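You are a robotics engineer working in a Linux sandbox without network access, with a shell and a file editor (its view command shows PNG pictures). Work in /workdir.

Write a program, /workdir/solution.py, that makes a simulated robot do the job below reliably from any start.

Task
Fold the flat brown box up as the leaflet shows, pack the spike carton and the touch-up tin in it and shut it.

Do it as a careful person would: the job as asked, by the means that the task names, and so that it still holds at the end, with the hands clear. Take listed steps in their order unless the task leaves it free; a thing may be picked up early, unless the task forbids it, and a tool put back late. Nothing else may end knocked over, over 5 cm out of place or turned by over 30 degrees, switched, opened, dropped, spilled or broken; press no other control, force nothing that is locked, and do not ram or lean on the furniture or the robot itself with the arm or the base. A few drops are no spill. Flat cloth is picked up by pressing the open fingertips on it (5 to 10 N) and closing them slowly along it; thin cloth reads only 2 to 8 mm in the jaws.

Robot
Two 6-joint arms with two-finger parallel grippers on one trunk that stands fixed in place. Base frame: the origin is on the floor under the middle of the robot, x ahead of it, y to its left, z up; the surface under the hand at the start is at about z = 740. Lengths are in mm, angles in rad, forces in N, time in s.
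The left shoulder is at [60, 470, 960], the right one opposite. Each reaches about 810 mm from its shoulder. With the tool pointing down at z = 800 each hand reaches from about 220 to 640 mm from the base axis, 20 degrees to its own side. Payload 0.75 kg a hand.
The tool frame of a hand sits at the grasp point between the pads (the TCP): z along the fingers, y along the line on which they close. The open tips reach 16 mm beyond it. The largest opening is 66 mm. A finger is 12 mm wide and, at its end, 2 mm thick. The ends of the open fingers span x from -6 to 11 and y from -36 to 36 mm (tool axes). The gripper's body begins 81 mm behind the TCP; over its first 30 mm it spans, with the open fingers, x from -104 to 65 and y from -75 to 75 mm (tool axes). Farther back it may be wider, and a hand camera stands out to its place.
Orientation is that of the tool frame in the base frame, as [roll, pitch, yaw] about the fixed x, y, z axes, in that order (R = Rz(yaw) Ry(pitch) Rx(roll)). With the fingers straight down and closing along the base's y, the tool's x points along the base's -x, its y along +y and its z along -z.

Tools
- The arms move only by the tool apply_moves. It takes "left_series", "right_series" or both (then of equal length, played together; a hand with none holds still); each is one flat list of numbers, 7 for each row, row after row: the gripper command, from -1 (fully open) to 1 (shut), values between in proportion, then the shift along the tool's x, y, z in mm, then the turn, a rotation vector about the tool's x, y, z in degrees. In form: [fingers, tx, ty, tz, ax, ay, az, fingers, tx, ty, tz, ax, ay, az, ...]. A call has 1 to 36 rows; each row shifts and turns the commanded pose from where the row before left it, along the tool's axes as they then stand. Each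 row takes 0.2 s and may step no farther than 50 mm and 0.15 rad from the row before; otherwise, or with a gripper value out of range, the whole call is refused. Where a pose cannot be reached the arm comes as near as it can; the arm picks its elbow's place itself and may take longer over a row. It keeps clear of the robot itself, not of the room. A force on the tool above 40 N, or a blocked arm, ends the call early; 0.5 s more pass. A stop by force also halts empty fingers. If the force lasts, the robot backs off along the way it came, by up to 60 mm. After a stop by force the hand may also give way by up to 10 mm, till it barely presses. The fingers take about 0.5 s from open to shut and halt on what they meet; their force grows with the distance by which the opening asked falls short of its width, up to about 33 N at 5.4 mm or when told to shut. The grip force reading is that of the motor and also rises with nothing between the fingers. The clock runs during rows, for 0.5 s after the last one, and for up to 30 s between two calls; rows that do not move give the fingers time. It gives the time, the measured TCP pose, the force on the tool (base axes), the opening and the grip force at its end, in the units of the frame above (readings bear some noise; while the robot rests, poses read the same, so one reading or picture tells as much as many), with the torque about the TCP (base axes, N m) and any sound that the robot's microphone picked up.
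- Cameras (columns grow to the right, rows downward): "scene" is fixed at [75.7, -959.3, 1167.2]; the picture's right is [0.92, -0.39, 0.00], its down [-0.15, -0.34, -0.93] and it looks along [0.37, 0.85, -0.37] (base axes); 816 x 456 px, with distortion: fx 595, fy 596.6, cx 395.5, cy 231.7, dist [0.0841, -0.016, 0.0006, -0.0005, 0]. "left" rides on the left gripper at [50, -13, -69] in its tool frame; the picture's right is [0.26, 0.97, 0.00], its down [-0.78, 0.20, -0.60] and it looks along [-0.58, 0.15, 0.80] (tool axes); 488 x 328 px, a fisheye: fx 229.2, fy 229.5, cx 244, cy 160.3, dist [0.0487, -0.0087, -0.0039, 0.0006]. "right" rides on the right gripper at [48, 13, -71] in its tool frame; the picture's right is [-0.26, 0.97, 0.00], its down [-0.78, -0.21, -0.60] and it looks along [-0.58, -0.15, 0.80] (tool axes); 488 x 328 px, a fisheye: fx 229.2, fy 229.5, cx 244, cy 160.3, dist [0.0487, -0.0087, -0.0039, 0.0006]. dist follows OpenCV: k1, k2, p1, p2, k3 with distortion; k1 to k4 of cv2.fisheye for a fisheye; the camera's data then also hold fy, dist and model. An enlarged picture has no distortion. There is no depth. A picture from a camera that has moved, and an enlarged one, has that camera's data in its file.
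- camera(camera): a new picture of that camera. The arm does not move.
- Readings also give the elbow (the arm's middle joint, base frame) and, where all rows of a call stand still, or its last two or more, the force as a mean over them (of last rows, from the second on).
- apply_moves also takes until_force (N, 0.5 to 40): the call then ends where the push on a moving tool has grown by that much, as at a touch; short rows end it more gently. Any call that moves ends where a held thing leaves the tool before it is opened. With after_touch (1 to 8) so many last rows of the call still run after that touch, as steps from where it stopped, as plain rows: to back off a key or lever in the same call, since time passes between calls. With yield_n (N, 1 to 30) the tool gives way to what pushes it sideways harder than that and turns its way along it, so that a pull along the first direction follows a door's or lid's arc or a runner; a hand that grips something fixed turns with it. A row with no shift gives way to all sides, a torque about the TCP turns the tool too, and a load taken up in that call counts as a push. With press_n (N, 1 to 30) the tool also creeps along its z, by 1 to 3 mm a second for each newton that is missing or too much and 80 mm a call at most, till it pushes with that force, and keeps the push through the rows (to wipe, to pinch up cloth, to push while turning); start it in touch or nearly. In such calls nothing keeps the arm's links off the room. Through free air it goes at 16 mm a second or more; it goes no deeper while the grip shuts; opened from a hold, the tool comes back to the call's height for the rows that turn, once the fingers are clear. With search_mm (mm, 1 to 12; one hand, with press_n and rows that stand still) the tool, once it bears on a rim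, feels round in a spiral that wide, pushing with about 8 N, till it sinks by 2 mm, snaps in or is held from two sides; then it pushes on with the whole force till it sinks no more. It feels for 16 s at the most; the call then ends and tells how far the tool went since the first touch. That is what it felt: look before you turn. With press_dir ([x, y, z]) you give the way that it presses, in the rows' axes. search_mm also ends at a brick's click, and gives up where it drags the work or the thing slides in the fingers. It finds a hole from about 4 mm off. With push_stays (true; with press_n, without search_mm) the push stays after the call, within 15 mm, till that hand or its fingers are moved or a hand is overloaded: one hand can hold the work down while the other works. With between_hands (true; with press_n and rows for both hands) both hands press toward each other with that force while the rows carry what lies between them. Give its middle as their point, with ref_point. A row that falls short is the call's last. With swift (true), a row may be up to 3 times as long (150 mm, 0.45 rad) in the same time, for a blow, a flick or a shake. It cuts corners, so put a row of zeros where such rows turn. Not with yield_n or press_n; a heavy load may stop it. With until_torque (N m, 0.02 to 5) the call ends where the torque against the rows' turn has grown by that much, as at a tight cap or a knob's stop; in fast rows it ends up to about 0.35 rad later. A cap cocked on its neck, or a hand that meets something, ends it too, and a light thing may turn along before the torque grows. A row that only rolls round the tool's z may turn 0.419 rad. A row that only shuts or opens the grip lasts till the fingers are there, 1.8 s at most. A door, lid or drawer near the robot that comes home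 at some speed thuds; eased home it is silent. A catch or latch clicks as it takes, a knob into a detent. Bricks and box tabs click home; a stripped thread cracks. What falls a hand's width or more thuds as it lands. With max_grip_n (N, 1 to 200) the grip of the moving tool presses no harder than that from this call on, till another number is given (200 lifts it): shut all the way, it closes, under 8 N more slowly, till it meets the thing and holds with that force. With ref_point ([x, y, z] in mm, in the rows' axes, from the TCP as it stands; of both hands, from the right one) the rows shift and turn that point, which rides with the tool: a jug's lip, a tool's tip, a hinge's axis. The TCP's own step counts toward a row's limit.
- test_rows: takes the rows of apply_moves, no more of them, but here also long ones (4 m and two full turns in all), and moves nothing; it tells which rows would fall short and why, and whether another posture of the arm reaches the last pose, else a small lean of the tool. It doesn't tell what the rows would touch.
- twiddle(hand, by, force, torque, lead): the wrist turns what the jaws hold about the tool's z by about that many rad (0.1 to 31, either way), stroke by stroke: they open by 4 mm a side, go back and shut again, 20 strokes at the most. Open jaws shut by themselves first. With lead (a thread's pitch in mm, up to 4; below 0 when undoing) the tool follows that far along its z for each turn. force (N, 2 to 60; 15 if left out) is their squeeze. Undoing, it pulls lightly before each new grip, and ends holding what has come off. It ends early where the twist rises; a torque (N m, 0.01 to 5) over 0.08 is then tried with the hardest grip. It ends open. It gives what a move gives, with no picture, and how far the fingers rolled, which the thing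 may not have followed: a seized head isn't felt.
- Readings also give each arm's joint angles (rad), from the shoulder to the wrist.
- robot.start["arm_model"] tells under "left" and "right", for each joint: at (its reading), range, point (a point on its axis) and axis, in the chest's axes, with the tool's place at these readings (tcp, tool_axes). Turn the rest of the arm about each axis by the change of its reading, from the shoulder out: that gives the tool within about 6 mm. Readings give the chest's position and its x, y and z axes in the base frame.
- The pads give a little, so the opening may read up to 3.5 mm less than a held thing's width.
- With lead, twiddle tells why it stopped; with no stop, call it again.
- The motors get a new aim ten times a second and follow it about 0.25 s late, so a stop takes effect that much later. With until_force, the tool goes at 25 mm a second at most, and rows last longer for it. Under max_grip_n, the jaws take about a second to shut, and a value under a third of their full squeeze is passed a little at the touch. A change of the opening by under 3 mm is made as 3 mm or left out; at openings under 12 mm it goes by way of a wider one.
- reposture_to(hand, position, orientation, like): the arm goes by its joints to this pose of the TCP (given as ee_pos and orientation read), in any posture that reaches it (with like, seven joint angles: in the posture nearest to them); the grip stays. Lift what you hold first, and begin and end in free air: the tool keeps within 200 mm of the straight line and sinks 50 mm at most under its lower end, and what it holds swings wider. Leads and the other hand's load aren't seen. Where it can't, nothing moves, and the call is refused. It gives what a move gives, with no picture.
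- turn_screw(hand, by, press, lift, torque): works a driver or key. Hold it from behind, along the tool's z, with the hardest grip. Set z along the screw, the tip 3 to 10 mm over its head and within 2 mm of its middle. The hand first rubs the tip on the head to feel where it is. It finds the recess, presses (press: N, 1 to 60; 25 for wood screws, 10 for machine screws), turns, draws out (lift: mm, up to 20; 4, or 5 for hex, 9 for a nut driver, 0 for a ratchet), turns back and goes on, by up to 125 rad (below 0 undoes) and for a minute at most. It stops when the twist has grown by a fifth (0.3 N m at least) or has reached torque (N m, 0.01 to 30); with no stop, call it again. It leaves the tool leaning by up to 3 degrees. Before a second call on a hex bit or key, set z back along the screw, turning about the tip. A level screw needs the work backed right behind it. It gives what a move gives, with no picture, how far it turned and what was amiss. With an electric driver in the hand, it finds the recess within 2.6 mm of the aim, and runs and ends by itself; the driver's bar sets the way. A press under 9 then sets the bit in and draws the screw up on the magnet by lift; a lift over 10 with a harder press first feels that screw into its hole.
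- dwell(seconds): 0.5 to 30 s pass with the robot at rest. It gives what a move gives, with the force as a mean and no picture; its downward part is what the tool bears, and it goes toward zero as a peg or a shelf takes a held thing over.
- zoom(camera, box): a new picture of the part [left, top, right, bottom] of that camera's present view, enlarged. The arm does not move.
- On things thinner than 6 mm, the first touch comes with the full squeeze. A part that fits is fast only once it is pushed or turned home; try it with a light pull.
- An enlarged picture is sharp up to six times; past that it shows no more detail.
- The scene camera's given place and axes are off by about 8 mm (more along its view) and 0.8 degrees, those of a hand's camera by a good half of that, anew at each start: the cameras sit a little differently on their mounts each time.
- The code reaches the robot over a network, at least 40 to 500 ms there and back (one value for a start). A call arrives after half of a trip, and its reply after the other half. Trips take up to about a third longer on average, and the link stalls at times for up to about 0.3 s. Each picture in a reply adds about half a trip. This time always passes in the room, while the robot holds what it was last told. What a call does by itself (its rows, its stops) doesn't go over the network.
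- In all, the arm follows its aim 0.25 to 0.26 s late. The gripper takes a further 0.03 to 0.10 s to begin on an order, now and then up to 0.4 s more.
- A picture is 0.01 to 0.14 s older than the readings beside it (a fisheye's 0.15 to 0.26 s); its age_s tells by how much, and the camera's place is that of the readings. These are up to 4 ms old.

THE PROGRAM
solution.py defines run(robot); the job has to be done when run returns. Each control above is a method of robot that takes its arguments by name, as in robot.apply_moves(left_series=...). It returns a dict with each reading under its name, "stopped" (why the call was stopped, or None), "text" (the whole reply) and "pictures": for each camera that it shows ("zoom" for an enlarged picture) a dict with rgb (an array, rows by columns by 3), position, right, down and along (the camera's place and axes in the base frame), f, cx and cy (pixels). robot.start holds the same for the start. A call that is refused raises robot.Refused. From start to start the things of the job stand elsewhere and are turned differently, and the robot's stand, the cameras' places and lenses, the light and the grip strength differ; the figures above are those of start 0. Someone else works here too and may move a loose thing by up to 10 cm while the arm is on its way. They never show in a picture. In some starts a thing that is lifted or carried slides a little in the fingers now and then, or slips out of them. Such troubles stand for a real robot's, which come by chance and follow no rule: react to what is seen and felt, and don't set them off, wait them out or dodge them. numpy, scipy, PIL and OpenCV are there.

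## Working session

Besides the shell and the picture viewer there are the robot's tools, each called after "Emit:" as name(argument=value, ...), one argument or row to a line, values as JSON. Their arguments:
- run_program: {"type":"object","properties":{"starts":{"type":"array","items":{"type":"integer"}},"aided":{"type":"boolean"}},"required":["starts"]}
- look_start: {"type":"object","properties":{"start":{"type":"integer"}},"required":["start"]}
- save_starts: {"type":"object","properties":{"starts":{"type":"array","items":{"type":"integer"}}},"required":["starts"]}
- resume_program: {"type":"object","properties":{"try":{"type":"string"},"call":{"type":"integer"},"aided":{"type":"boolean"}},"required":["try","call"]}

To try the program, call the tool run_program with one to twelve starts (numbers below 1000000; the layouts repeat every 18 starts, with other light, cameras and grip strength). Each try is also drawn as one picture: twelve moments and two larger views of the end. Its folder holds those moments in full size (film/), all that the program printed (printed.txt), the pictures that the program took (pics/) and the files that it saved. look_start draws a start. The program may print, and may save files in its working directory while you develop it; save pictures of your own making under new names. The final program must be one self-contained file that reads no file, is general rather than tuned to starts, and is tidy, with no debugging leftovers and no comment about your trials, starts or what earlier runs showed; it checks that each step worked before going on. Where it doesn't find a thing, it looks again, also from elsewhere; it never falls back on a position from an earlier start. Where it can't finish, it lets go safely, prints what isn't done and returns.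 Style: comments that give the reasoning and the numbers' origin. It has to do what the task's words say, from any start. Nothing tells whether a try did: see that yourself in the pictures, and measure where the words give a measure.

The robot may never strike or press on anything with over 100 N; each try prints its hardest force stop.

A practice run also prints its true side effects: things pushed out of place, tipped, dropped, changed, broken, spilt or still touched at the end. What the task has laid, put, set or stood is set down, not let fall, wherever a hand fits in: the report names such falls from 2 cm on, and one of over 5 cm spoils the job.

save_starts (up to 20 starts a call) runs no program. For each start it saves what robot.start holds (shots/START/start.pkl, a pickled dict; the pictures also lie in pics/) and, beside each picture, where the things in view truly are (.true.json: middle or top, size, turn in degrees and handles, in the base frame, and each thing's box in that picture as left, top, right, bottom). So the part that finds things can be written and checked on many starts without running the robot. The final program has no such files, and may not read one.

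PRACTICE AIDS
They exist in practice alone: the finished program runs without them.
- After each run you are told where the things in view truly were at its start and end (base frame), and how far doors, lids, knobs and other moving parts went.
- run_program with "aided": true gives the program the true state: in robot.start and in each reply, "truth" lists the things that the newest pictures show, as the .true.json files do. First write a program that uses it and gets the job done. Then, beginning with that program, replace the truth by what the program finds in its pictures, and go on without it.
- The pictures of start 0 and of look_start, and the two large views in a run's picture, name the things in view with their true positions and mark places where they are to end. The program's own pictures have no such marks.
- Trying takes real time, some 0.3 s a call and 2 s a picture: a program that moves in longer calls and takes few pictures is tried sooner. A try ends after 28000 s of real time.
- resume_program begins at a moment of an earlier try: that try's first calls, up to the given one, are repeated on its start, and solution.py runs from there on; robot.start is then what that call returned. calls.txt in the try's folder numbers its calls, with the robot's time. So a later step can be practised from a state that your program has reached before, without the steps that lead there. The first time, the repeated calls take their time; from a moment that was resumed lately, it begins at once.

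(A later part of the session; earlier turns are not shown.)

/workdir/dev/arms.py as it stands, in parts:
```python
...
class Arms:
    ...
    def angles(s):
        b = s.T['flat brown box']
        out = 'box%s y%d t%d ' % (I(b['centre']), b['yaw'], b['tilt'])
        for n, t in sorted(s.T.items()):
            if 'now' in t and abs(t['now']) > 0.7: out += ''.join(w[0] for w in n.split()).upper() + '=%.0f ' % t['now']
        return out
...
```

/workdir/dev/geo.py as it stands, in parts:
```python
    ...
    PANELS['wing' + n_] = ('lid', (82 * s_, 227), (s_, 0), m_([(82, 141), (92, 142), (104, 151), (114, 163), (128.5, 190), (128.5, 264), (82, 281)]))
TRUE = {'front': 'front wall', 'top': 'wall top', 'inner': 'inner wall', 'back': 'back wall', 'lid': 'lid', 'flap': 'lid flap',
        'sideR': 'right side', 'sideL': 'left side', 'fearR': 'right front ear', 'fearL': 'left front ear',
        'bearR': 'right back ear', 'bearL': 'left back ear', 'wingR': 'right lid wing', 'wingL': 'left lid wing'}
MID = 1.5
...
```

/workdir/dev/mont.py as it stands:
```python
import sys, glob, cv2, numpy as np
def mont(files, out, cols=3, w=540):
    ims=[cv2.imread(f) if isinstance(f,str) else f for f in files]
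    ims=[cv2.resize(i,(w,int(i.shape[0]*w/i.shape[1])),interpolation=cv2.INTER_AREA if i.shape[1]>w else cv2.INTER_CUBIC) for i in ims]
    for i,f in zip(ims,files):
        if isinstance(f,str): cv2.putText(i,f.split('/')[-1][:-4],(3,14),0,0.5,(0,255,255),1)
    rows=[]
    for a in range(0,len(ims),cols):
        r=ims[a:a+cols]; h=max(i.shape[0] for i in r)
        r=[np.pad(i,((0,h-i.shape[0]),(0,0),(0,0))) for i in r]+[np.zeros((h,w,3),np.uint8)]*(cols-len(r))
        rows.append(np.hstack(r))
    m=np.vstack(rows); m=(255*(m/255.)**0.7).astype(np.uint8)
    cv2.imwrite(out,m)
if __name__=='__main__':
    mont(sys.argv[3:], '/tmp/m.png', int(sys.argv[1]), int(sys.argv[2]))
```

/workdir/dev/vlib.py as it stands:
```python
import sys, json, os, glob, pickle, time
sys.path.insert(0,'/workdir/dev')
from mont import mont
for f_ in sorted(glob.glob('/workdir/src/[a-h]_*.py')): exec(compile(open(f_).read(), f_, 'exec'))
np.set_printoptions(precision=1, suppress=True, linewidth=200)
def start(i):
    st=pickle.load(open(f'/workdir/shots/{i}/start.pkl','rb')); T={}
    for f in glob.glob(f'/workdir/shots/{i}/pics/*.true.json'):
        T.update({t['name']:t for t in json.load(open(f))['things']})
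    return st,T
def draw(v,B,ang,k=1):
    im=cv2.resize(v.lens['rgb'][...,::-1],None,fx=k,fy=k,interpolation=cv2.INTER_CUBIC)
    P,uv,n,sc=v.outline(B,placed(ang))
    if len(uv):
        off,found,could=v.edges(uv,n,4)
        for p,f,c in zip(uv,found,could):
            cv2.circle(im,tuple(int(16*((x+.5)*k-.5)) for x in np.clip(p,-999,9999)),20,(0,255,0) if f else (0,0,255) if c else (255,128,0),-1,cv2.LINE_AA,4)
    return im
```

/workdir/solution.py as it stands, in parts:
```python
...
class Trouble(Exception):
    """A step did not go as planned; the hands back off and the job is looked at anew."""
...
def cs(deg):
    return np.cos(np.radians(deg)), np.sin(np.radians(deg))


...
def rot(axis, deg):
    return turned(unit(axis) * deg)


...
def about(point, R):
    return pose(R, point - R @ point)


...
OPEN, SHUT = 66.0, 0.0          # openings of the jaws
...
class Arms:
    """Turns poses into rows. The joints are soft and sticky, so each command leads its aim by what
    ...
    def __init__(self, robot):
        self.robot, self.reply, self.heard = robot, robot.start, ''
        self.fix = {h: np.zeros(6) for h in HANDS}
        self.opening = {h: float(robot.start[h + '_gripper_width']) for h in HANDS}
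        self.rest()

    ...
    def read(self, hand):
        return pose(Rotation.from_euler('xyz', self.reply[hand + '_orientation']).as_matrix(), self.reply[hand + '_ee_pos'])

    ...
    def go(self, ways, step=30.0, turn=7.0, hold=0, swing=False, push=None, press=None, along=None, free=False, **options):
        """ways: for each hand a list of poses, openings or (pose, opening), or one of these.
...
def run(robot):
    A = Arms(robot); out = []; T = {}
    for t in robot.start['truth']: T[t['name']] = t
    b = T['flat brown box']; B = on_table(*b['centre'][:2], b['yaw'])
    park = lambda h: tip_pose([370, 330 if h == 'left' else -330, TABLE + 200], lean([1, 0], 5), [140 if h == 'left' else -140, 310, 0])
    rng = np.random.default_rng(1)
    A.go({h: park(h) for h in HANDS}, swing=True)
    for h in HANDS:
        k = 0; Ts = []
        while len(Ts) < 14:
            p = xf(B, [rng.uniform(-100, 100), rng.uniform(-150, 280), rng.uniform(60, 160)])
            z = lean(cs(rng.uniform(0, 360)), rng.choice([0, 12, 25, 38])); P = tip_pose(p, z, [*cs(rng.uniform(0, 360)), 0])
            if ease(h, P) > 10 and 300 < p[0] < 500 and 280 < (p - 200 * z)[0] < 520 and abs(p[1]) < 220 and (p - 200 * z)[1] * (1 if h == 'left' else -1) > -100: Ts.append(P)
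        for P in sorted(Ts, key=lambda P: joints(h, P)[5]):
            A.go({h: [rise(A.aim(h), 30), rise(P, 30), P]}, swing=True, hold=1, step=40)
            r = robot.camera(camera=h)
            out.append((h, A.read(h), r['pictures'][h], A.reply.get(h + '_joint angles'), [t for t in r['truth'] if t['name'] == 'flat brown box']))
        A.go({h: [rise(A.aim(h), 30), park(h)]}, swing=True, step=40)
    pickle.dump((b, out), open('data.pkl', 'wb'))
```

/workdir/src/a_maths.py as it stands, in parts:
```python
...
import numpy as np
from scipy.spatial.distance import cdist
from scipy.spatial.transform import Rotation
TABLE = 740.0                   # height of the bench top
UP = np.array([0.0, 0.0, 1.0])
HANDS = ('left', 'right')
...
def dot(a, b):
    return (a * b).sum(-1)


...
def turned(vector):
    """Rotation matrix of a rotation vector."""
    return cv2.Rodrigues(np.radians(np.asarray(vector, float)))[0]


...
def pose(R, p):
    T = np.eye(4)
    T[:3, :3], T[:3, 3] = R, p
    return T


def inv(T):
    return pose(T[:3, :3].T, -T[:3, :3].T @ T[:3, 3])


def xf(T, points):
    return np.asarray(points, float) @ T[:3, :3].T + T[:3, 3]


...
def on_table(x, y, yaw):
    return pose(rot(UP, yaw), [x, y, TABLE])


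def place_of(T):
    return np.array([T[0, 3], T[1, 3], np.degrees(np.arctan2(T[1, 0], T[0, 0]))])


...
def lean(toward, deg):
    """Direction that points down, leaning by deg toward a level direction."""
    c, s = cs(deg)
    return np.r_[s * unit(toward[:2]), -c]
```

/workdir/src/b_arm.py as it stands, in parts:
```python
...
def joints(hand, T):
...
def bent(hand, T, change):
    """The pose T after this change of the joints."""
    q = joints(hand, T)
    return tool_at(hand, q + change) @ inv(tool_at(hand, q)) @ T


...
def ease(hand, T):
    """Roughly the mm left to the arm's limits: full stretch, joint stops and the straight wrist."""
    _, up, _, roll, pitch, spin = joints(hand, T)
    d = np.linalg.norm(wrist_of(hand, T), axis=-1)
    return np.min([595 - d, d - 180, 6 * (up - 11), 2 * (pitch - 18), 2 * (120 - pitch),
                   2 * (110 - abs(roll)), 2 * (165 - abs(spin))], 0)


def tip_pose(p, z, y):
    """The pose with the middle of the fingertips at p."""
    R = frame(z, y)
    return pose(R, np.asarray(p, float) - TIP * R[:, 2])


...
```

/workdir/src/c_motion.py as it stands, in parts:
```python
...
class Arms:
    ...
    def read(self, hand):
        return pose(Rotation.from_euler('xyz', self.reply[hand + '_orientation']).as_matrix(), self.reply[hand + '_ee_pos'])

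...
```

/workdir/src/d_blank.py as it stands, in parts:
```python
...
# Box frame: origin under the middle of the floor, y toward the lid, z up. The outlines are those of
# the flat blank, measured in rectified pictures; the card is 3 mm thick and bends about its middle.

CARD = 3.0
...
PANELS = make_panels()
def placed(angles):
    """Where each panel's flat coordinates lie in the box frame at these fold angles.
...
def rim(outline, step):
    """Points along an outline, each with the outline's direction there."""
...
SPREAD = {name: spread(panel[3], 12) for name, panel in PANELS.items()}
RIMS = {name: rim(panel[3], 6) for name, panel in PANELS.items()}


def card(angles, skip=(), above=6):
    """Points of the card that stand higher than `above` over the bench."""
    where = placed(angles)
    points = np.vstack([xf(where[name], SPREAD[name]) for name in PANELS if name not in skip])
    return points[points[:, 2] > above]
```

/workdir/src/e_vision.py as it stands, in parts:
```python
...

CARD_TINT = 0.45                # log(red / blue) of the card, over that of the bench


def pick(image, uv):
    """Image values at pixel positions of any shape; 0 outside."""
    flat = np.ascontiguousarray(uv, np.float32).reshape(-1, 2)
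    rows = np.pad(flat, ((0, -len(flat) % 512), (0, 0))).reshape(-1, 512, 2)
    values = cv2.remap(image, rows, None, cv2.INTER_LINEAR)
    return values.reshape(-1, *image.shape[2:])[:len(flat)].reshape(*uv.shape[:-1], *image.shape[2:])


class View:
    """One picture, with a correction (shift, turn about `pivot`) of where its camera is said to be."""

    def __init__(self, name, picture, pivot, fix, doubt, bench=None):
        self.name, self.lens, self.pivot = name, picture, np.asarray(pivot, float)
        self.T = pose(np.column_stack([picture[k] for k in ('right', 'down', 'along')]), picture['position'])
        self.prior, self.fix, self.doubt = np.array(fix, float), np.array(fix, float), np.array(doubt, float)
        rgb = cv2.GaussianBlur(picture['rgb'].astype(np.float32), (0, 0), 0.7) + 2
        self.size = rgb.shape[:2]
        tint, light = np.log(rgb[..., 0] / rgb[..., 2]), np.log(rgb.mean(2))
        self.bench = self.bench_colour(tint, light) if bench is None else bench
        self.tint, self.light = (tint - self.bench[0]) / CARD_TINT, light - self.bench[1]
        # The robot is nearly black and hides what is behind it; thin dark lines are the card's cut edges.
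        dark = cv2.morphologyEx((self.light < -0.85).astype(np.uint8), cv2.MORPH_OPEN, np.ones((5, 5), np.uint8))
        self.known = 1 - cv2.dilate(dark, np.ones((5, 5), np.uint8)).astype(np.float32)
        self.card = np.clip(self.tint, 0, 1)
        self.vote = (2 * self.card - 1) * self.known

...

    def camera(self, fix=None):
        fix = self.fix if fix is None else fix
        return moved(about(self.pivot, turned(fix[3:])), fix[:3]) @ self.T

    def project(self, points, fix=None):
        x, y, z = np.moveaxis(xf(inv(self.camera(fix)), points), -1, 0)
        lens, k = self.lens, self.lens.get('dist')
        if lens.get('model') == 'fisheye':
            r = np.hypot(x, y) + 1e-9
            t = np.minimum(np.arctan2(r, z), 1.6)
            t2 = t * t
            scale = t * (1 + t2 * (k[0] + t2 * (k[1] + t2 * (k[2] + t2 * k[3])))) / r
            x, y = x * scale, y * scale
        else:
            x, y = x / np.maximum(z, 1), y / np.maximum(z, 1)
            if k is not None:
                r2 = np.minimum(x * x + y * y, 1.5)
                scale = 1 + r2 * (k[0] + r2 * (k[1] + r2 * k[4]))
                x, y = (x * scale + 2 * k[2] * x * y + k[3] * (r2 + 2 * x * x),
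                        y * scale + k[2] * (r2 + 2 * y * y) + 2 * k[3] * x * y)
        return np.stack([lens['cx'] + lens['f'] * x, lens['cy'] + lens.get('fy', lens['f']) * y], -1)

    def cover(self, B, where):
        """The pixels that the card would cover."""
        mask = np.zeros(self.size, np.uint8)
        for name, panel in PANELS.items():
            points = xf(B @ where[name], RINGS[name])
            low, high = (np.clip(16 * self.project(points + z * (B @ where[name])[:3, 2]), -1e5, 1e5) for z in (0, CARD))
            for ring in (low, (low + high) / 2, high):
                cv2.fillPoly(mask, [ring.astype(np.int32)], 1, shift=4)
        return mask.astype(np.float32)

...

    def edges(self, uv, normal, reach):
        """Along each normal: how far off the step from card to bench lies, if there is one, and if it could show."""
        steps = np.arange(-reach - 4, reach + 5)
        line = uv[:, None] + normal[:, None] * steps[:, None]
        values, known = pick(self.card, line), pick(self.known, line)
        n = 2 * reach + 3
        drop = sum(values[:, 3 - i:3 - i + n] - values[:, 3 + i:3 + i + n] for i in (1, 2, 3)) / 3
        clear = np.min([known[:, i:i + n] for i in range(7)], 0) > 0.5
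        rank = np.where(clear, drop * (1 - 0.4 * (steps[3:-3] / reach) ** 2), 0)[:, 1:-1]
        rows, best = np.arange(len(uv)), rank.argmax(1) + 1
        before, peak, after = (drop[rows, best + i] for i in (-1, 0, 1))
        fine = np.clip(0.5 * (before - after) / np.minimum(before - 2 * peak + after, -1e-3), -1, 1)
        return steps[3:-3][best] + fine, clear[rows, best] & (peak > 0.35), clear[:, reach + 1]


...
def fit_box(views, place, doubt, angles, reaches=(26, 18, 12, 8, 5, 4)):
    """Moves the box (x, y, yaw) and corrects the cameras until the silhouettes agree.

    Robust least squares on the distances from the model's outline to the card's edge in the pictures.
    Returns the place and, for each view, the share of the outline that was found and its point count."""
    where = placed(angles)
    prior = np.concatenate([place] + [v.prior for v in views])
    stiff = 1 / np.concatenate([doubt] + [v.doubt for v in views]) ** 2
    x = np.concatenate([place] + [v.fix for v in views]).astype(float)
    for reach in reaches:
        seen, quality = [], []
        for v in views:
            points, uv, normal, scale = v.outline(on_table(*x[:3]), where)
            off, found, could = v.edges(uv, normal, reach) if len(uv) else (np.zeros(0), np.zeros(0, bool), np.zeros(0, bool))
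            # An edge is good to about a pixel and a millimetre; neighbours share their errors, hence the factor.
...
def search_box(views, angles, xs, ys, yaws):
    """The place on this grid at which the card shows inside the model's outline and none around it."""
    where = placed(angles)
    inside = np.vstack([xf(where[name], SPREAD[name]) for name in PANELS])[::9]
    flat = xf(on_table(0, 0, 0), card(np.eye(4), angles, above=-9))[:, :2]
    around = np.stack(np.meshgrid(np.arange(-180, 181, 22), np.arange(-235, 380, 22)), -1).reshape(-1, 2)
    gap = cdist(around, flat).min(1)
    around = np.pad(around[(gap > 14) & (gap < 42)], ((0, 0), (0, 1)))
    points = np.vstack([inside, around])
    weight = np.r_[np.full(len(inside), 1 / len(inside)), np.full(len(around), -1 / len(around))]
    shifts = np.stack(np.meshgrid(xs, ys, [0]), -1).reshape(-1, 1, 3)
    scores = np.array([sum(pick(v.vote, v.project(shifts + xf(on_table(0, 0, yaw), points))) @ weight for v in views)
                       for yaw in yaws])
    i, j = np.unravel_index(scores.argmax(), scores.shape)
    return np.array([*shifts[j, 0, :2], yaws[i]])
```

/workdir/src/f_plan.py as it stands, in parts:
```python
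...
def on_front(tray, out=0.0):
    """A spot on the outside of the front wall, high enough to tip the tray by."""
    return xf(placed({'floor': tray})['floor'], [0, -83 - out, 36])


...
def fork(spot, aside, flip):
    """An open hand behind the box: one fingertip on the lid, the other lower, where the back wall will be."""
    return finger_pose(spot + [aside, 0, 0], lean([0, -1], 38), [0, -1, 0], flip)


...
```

```bash
cd /workdir
python3 - <<'E'
s=open('/workdir/src/e_vision.py').read()
a=s.index('class View:'); b=s.index("        rgb = cv2.GaussianBlur")
s=s[:a]+'''class View:
    """One picture. `given` is where its camera is said to be, T where it is believed to be."""

    def __init__(self, name, picture, tool, bench=None):
        self.name, self.lens, self.tool = name, picture, tool
        self.T = self.given = pose(np.column_stack([picture[k] for k in ('right', 'down', 'along')]), picture['position'])
'''+s[b:]
a=s.index('    def camera(self'); b=s.index("        lens, k = ")
s=s[:a]+'''    def project(self, points, T=None):
        x, y, z = np.moveaxis(xf(inv(self.T if T is None else T), points), -1, 0)
'''+s[b:]
a=s.index('    def cover(self'); b=s.index("    def edges(")
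s=s[:a]+'''    def cover(self, where):
        """The pixels that the card would cover."""
        mask = np.zeros(self.size, np.uint8)
        for T, points in zip(where, RINGS):
            low, high = (np.clip(16 * self.project(xf(T, points + z * UP)), -1e5, 1e5) for z in (0, CARD))
            for ring in (low, (low + high) / 2, high):
                cv2.fillPoly(mask, [ring.astype(np.int32)], 1, shift=4)
        return mask.astype(np.float32)

    def outline(self, where):
        """The card's silhouette: panels, flat points, pixels, outward normals and pixels per mm."""
        a, b, c = (self.project(lying(where, RIM_PANEL, RIM + step)) for step in (0, CARD * UP, RIM_WAY))
        scale = np.linalg.norm(c - a, axis=1, keepdims=True) + 1e-9
        normal = (c - a)[:, ::-1] * [1, -1] / scale
        mask, found = self.cover(where), []
        for n in (normal, -normal):
            outer = (dot(b - a, n) > 0)[:, None]
            uv = np.where(outer, b, a)
            free = pick(mask, uv[:, None] + n[:, None] * np.array([2.0, 4.0, 6.0])[:, None]).max(1) < 0.3
            found.append(np.c_[RIM_PANEL, RIM + outer * CARD * UP, uv, n, scale][free & (pick(mask, uv - n) > 0.5)])
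        found = np.vstack(found)
        return found[:, 0].astype(int), found[:, 1:4], found[:, 4:6], found[:, 6:8], found[:, 8]

'''+s[b:]
s=s[:s.index('\nRINGS = ')]
s=s.replace('''    flat = np.ascontiguousarray(uv, np.float32).reshape(-1, 2)
    rows = np.pad(flat, ((0, -len(flat) % 512), (0, 0))).reshape(-1, 512, 2)
''','''    flat = np.ascontiguousarray(uv, np.float32).reshape(-1, 2)
    rows = np.pad(flat, ((0, 512 - len(flat) % 512), (0, 0))).reshape(-1, 512, 2)
''')
s+='''
    def fingertips(self, others):
        """The top corners of the open fingers, which stay dark wedges whatever passes behind them."""
        light = np.max([view.light for view in [self] + others], 0)
        corners = []
        for guess, way in zip(self.project(xf(self.tool, CORNERS)), ((0.5, -0.87), (-0.35, -0.94))):
            u, v = (guess - (45, 40)).astype(int)
            patch = cv2.resize(np.exp(light[v:v + 85, u:u + 90]), None, fx=4, fy=4)
            dark, bright = np.percentile(patch, [4, 60])
            _, labels, stats, _ = cv2.connectedComponentsWithStats((patch < 0.6 * dark + 0.4 * bright).astype(np.uint8))
            pixels = np.argwhere(labels == 1 + stats[1:, cv2.CC_STAT_AREA].argmax())[:, ::-1]
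            out = pixels @ way
            corners.append((pixels[out > out.max() - 1].mean(0) + 0.5) / 4 - 0.5 + (u, v))
        return np.array(corners)
'''
s=s.replace('''over that of the bench
''','''over that of the bench
CORNERS = np.array([[9.7, -33, 15.3], [9.7, 33, 15.3]])     # corners of the open fingertips nearest the camera
''')
open('/workdir/src/e_vision.py','w').write(s)
s=open('/workdir/src/d_blank.py').read()
s=s.replace('''RIMS = {name: rim(panel[3], 6) for name, panel in PANELS.items()}
''','''RIM, RIM_WAY = np.concatenate([rim(panel[3], 6) for panel in PANELS.values()], 1)
RIM_PANEL = np.concatenate([[k] * len(rim(panel[3], 6)[0]) for k, panel in enumerate(PANELS.values())])
RINGS = [np.pad(np.vstack([np.linspace(a, b, int(np.hypot(*np.subtract(a, b)) / 15) + 2)[:-1]
                           for a, b in zip(panel[3], panel[3][1:] + panel[3][:1])]), ((0, 0), (0, 1)))
         for panel in PANELS.values()]


def posed(B, angles):
    """The poses of all panels in the base frame, as an array."""
    where = placed(angles)
    return B @ np.array([where[name] for name in PANELS])


def lying(where, panels, flat):
    """Where these flat points of these panels lie."""
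    return np.einsum('nij,nj->ni', where[panels, :3, :3], flat) + where[panels, :3, 3]
''')
open('/workdir/src/d_blank.py','w').write(s)
E
cat > src/g_sight.py <<'E'

# ---------------------------------------------------------------- keeping track of box and cameras

BOX = np.arange(3)
OWN = {'scene': np.arange(3, 9), 'left': np.arange(9, 21), 'right': np.arange(21, 33)}
# Spreads in mm and degrees. The mounts' are the given ones; of the joints, the two rolls have the most play.
SCENE_DOUBT, MOUNT_DOUBT = [6, 6, 12, 0.6, 0.6, 0.6], [3, 3, 6.5, 0.35, 0.35, 0.35]
JOINT_DOUBT, JOINT_DRIFT = [1, 1, 1, 3.5, 1.5, 3.5], [0.12, 0.15, 0.2, 0.35, 0.3, 0.35]


class Sight:
    """A Kalman filter over the box's place (x, y, yaw), the cameras' mounts and the joints' offsets.

    Every picture of the box tells where that hand truly is, for the card's outline is known."""

    def __init__(self, robot, arms):
        self.robot, self.arms, self.bench = robot, arms, {}
        self.x = np.zeros(33)
        self.P = np.diag(np.r_[np.ones(3), SCENE_DOUBT, np.tile(MOUNT_DOUBT + JOINT_DOUBT, 2)] ** 2)

    def camera(self, view, x):
        own = x[OWN[view.name]]
        T = view.given @ pose(turned(own[3:6]), own[:3])
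        return T if view.name == 'scene' else bent(view.name, view.tool, own[6:]) @ inv(view.tool) @ T

    def view(self, name):
        tool = self.arms.read(name) if name in HANDS else None
        view = View(name, self.robot.camera(camera=name)['pictures'][name], tool, self.bench.get(name))
        self.bench.setdefault(name, view.bench)
        view.T = self.camera(view, self.x)
        return view

    def expect(self, place, mm, deg):
        """The box may have moved: it is about there now."""
        self.x[BOX], self.P[BOX], self.P[:, BOX] = place, 0, 0
        self.P[BOX, BOX] = mm ** 2, mm ** 2, deg ** 2

    def mount(self, views):
        """Finds a hand camera's place on its mount from where the fingertips show."""
        view, own = views[0], OWN[views[0].name][:6]
        seen, corners = view.fingertips(views[1:]).ravel(), xf(view.tool, CORNERS)
        shown = lambda m: view.project(corners, view.given @ pose(turned(m[3:]), m[:3])).ravel()
        m, stiff = np.zeros(6), np.diag(1 / np.array(MOUNT_DOUBT) ** 2)
        for _ in range(4):
            J = np.array([shown(m + 0.01 * e) - shown(m) for e in np.eye(6)]) / 0.01
            m += np.linalg.solve(J @ J.T + stiff, J @ (seen - shown(m)) - stiff @ m)
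        if np.abs(seen - shown(m)).max() < 2.5:
            self.x[own], self.P[np.ix_(own, own)] = m, np.linalg.inv(J @ J.T + stiff)

    def fit(self, views, angles, doubts, reaches=(20, 12, 8, 5, 4)):
        """Robust least squares on the distances from the model's outline to the card's edge in the pictures.

        doubts: the spreads of those fold angles that are fitted too. Returns the new state, its covariance,
        the angles, and for each view the share of the outline that was found and how many points could show."""
        P, names = self.P.copy(), list(doubts)
        for name in {view.name for view in views} - {'scene'}:
            P[OWN[name][6:], OWN[name][6:]] += np.square(JOINT_DRIFT)
        stiff = block_diag(np.linalg.inv(P), np.diag([doubts[name] ** -2.0 for name in names]))
        prior = np.r_[self.x, [angles[name] for name in names]]
        panels = lambda z: posed(on_table(*z[BOX]), {**angles, **dict(zip(names, z[33:]))})
        z, steps = prior.copy(), 0.01 * np.eye(len(prior))
        for reach in reaches:
            where, rows, quality = panels(z), [], []
            shapes = {k: panels(z + steps[k]) for k in np.r_[BOX, 33:len(z)]}
            for view in views:
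                view.T = self.camera(view, z)
                panel, flat, uv, normal, scale = view.outline(where)
                off, found, could = view.edges(uv, normal, reach)
                quality.append(((found & could & (np.abs(off) < 1.5 + 1.5 * scale)).sum() / max(could.sum(), 1), could.sum()))
                panel, flat, uv, normal = panel[found], flat[found], uv[found], normal[found]
                J, points = np.zeros((len(z), len(uv))), lying(where, panel, flat)
                for k, shape in shapes.items():
                    J[k] = dot(view.project(lying(shape, panel, flat)) - uv, normal) / 0.01
                for k in OWN[view.name]:
                    J[k] = dot(view.project(points, self.camera(view, z + steps[k])) - uv, normal) / 0.01
                # An edge is good to about a pixel and a millimetre; neighbours share their errors, hence the factor.
                rows.append((J, off[found], 1.5 * (0.7 + scale[found]) * max(1, reach / 6)))
            J, off, sigma = (np.concatenate(part, -1) for part in zip(*rows))
            change = np.zeros(len(z))
            for _ in range(4):
                weight = 1 / (sigma ** 2 * (1 + ((off - change @ J) / (0.25 * reach)) ** 2))
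                H = stiff + (J * weight) @ J.T
                change = np.linalg.solve(H, stiff @ (prior - z) + J @ (weight * off))
            z = z + change
        return z[:33], np.linalg.inv(H)[:33, :33], {**angles, **dict(zip(names, z[33:]))}, quality

    def accept(self, x, P, views):
        self.x, self.P = x, P
        self.arms.frame, self.arms.offset = on_table(*x[BOX]), {h: x[OWN[h][6:]] for h in HANDS}
        for view in views:
            view.T = self.camera(view, x)


def search_box(views, angles, xs, ys, yaws):
    """The place on this grid at which the card shows inside the model's outline and none around it."""
    points = card(angles, above=-9)
    around = np.stack(np.meshgrid(np.arange(-180, 181, 22), np.arange(-235, 380, 22), [0]), -1).reshape(-1, 3)
    distance = cdist(around[:, :2], points[:, :2]).min(1)
    inside, around = points[::9], around[(distance > 14) & (distance < 42)]
    points = np.vstack([inside, around])
    weight = np.r_[np.full(len(inside), 1 / len(inside)), np.full(len(around), -1 / len(around))]
    shifts = np.stack(np.meshgrid(xs, ys, [0]), -1).reshape(-1, 1, 3)
    scores = np.array([sum(pick(view.vote, view.project(shifts + xf(on_table(0, 0, yaw), points))) @ weight for view in views)
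                       for yaw in yaws])
    i, j = np.unravel_index(scores.argmax(), scores.shape)
    return np.array([*shifts[j, 0, :2], yaws[i]])
E
sed -i 's/^from scipy.spatial.distance import cdist$/from scipy.linalg import block_diag\nfrom scipy.spatial.distance import cdist/' src/a_maths.py
cat > /tmp/p3.py <<'E'
exec(open('/workdir/dev/vlib.py').read())
for h,s in (('left',1),('right',-1)):
    for p,z,y in (((350,150,260),((-1,0),14),(0,1)),((400,330,230),((-.5,-1),-14),(1,0)),((400,330,230),((0,1),16),(-1,0)),((400,330,230),((0,1),16),(1,0)),((430,130,150),((.3,-1),20),(0,1)),((430,130,150),((.3,-1),20),(0,-1))):
        T=tip_pose([p[0],s*p[1],TABLE+p[2]],lean([z[0][0],s*z[0][1]],z[1]),[s*y[0],y[1],0])
        print(h,p,'ease %.0f'%ease(h,T),joints(h,T),'cam along',T[:3,:3]@[-.58,s*.15,.8], xf(T,[48,-13*s,-71]))
E
python3 /tmp/p3.py
```

```text
left (350, 150, 260) ease 42 [-43.1  56.6  57.6  -9.6  99.1 -43.8] cam along [ 0.4  0.1 -0.9] [ 324.5  137.  1096. ]
left (400, 330, 230) ease 87 [-30.5  75.3  90.1  14.4  76.7  56.7] cam along [ 0.2 -0.4 -0.9] [ 377.7  358.3 1063.5]
left (400, 330, 230) ease 70 [ -30.4   70.4   84.    13.8   84.8 -122.7] cam along [-0.1  0.8 -0.6] [ 413.   259.9 1040.4]
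left (400, 330, 230) ease 70 [-30.4  70.4  84.   13.8  84.8  57.3] cam along [ 0.1 -0.3 -0.9] [ 387.   352.2 1066.9]
left (430, 130, 150) ease 64 [-37.7  56.9  81.1 -15.   50.2 -28.6] cam along [ 0.7 -0.1 -0.7] [373.3 146.2 971. ]
left (430, 130, 150) ease 27 [-37.7  56.9  81.1 -15.   50.2 151.4] cam along [-0.5 -0.4 -0.8] [469.6 170.8 972.5]
right (350, 150, 260) ease 42 [43.1 56.6 57.6  9.6 99.1 43.8] cam along [ 0.4 -0.1 -0.9] [ 324.5 -137.  1096. ]
right (400, 330, 230) ease 87 [ 30.5  75.3  90.1 -14.4  76.7 -56.7] cam along [ 0.2  0.4 -0.9] [ 377.7 -358.3 1063.5]
right (400, 330, 230) ease 70 [ 30.4  70.4  84.  -13.8  84.8 122.7] cam along [-0.1 -0.8 -0.6] [ 413.  -259.9 1040.4]
right (400, 330, 230) ease 70 [ 30.4  70.4  84.  -13.8  84.8 -57.3] cam along [ 0.1  0.3 -0.9] [ 387.  -352.2 1066.9]
right (430, 130, 150) ease 64 [37.7 56.9 81.1 15.  50.2 28.6] cam along [ 0.7  0.1 -0.7] [ 373.3 -146.2  971. ]
right (430, 130, 150) ease 27 [  37.7   56.9   81.1   15.    50.2 -151.4] cam along [-0.5  0.4 -0.8] [ 469.6 -170.8  972.5]
```

```bash
cd /workdir; cat > src/i_hands.py <<'E'

# ---------------------------------------------------------------- looking and getting about

class Worker:
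    """What all steps share: the state of the box, looking, moving between places, holding the card down."""

    def __init__(self, robot):
        self.arms = Arms(robot)
        self.sight = Sight(robot, self.arms)
        self.go, self.aim, self.tip = self.arms.go, self.arms.aim, self.arms.tip
        self.angles = dict.fromkeys(PANELS, 0.0)
        self.items, self.fixtures = {}, np.zeros((0, 3))

    @property
    def B(self):
        return self.arms.frame

    def things(self, but=None):
        """Points of all that stands on the bench beside the box."""
        return np.vstack([self.fixtures] + [xf(T, ITEM_POINTS[name]) for name, T in self.items.items() if name != but])

    def survey(self):
        """Both hands look from three places, which also shows how cameras and joints are off."""
        views = []
        for tip, toward, tilt, closing in SURVEY:
            flips = {h: np.array([1, 1 if h == 'left' else -1, 1]) for h in HANDS}
            self.go({h: (inv(self.B) @ tip_pose(tip * f + TABLE * UP, lean(toward * f[:2], tilt), closing * f[[1, 0, 2]]), OPEN)
                     for h, f in flips.items()}, swing=True, step=40, hold=1)
            views += [self.sight.view(h) for h in HANDS]
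        for h in HANDS:
            self.sight.mount([view for view in views if view.name == h])
        return views + [self.sight.view('scene')]

    def find(self, views):
        """Searches the whole bench for the box. End for end it looks much alike, so both ways are fitted."""
        coarse = search_box(views, self.angles, np.arange(240, 640, 20), np.arange(-400, 300, 20), np.arange(0, 360, 10))
        best = 0.0, None
        for guess in coarse, place_of(on_table(*coarse) @ about(np.array([0, 70, 0]), rot(UP, 180))):
            near = [value + np.arange(-3, 4) * step for value, step in zip(guess, (10, 10, 3))]
            self.sight.expect(search_box(views, self.angles, *near), 20, 5)
            x, P, _, quality = self.sight.fit(views, self.angles, {}, (34, 26, 18, 12, 8, 5, 4))
            best = max(best, (agreement(quality), (x, P)), key=lambda entry: entry[0])
        if best[0] < 0.6:
            raise Trouble('the box is not to be seen')
        self.sight.accept(*best[1], views)
E
cat >> src/g_sight.py <<'E'


def agreement(quality):
    """The share of the outline that was found, over all views."""
    share, count = np.transpose(quality)
    return share @ count / max(count.sum(), 1)
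E
cat > src/h_items.py <<'E'

# ---------------------------------------------------------------- the bench and the things on it

# Fingertip (left hand; the right one mirrors it), way and angle of the lean, line on which the jaws close.
SURVEY = [(np.array([400, 330, 230]), np.array([0, 1]), 16, np.array([1, 0, 0])),
          (np.array([350, 150, 260]), np.array([-1, 0]), 14, np.array([0, 1, 0])),
          (np.array([430, 130, 150]), np.array([0.3, -1]), 20, np.array([0, 1, 0]))]
ITEM_POINTS = {}
E
cat > dev/z_dev.py <<'E'

# ================================================================ development only
import pickle, time, traceback
np.set_printoptions(precision=1, suppress=True, linewidth=200)
TRUE = {'front': 'front wall', 'top': 'wall top', 'inner': 'inner wall', 'back': 'back wall', 'lid': 'lid', 'flap': 'lid flap',
        'side+': 'right side', 'side-': 'left side', 'front ear+': 'right front ear', 'front ear-': 'left front ear',
        'back ear+': 'right back ear', 'back ear-': 'left back ear', 'wing+': 'right lid wing', 'wing-': 'left lid wing'}
SHORT = {'front': 'FW', 'top': 'WT', 'inner': 'IW', 'back': 'BW', 'lid': 'L', 'flap': 'LF', 'side+': 'S+', 'side-': 'S-', 'front ear+': 'fe+', 'front ear-': 'fe-', 'back ear+': 'be+', 'back ear-': 'be-', 'wing+': 'W+', 'wing-': 'W-', 'floor': 'T'}
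def log(*a):
    with open('log.txt', 'a') as f: print(*a, file=f)
def I(v): return '(' + ','.join('%d' % round(float(k)) for k in v) + ')'
class Spy:
    def __init__(s, robot):
        s.robot, s.start, s.T, s.n, s.shots, s.last = robot, robot.start, {}, 0, [], robot.start; s.take(robot.start)
    def take(s, r):
        for t in r.get('truth') or []: s.T[t['name'].replace('flat brown box ', '')] = t
    def __getattr__(s, name):
        def call(*a, **k):
            r = getattr(s.robot, name)(*a, **k); s.n += 1; s.take(r)
            if name == 'camera':
                s.shots.append(dict(n=s.n, name=k['camera'], picture=r['pictures'][k['camera']], angles=s.angles(), place=s.place(), T=dict(s.T),
                                    read={q: s.last[q] for q in s.last if q.endswith(('_ee_pos', '_orientation', '_gripper_width'))}))
            elif name != 'zoom': s.last = r
            return r
        return call
    def angles(s):
        if 'flat brown box' not in s.T: return None
        a = {n: s.T[t]['now'] for n, t in TRUE.items() if t in s.T}; a['floor'] = float(s.T['flat brown box']['tilt'])
        if 'back' in a: a['back'] -= a['floor']
        return a
    def place(s):
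        b = s.T.get('flat brown box')
        if not b: return None
        if b['tilt'] > 3 and 'back wall' in s.T:
            w = s.T['back wall']; yaw = np.degrees(np.arctan2(w['axis'][1], w['axis'][0]))
            return np.r_[np.array(w['pivot'][:2]) - 81.5 * np.array(cs(yaw + 90)), yaw]
        return np.array([*b['centre'][:2], b['yaw']])
    def save(s): pickle.dump(s.shots, open('shots.pkl', 'wb'))
E
cat > dev/x2.py <<'E'
def run(robot):
    spy = Spy(robot); W = Worker(spy)
    try:
        t = time.time(); views = W.survey(); t1 = time.time(); W.find(views)
        log('box', place_of(W.B), 'true', spy.place(), 'time %.0f %.0f' % (t1 - t, time.time() - t1)); log(W.sight.x[3:9], W.sight.x[9:21], W.sight.x[21:])
    except Exception: log(traceback.format_exc())
    spy.save()
E
cat > dev/mk.sh <<'E'
#!/bin/bash
# mk.sh [dev parts]: src/* plus dev parts -> solution.py
cd /workdir; cat src/[a-z]_*.py > solution.py; for f in "$@"; do cat dev/$f >> solution.py; done; python3 -m py_compile solution.py && python3 -m pyflakes solution.py 2>/dev/null | head
E
dev/mk.sh z_dev.py x2.py
```

```text
(no output)
```

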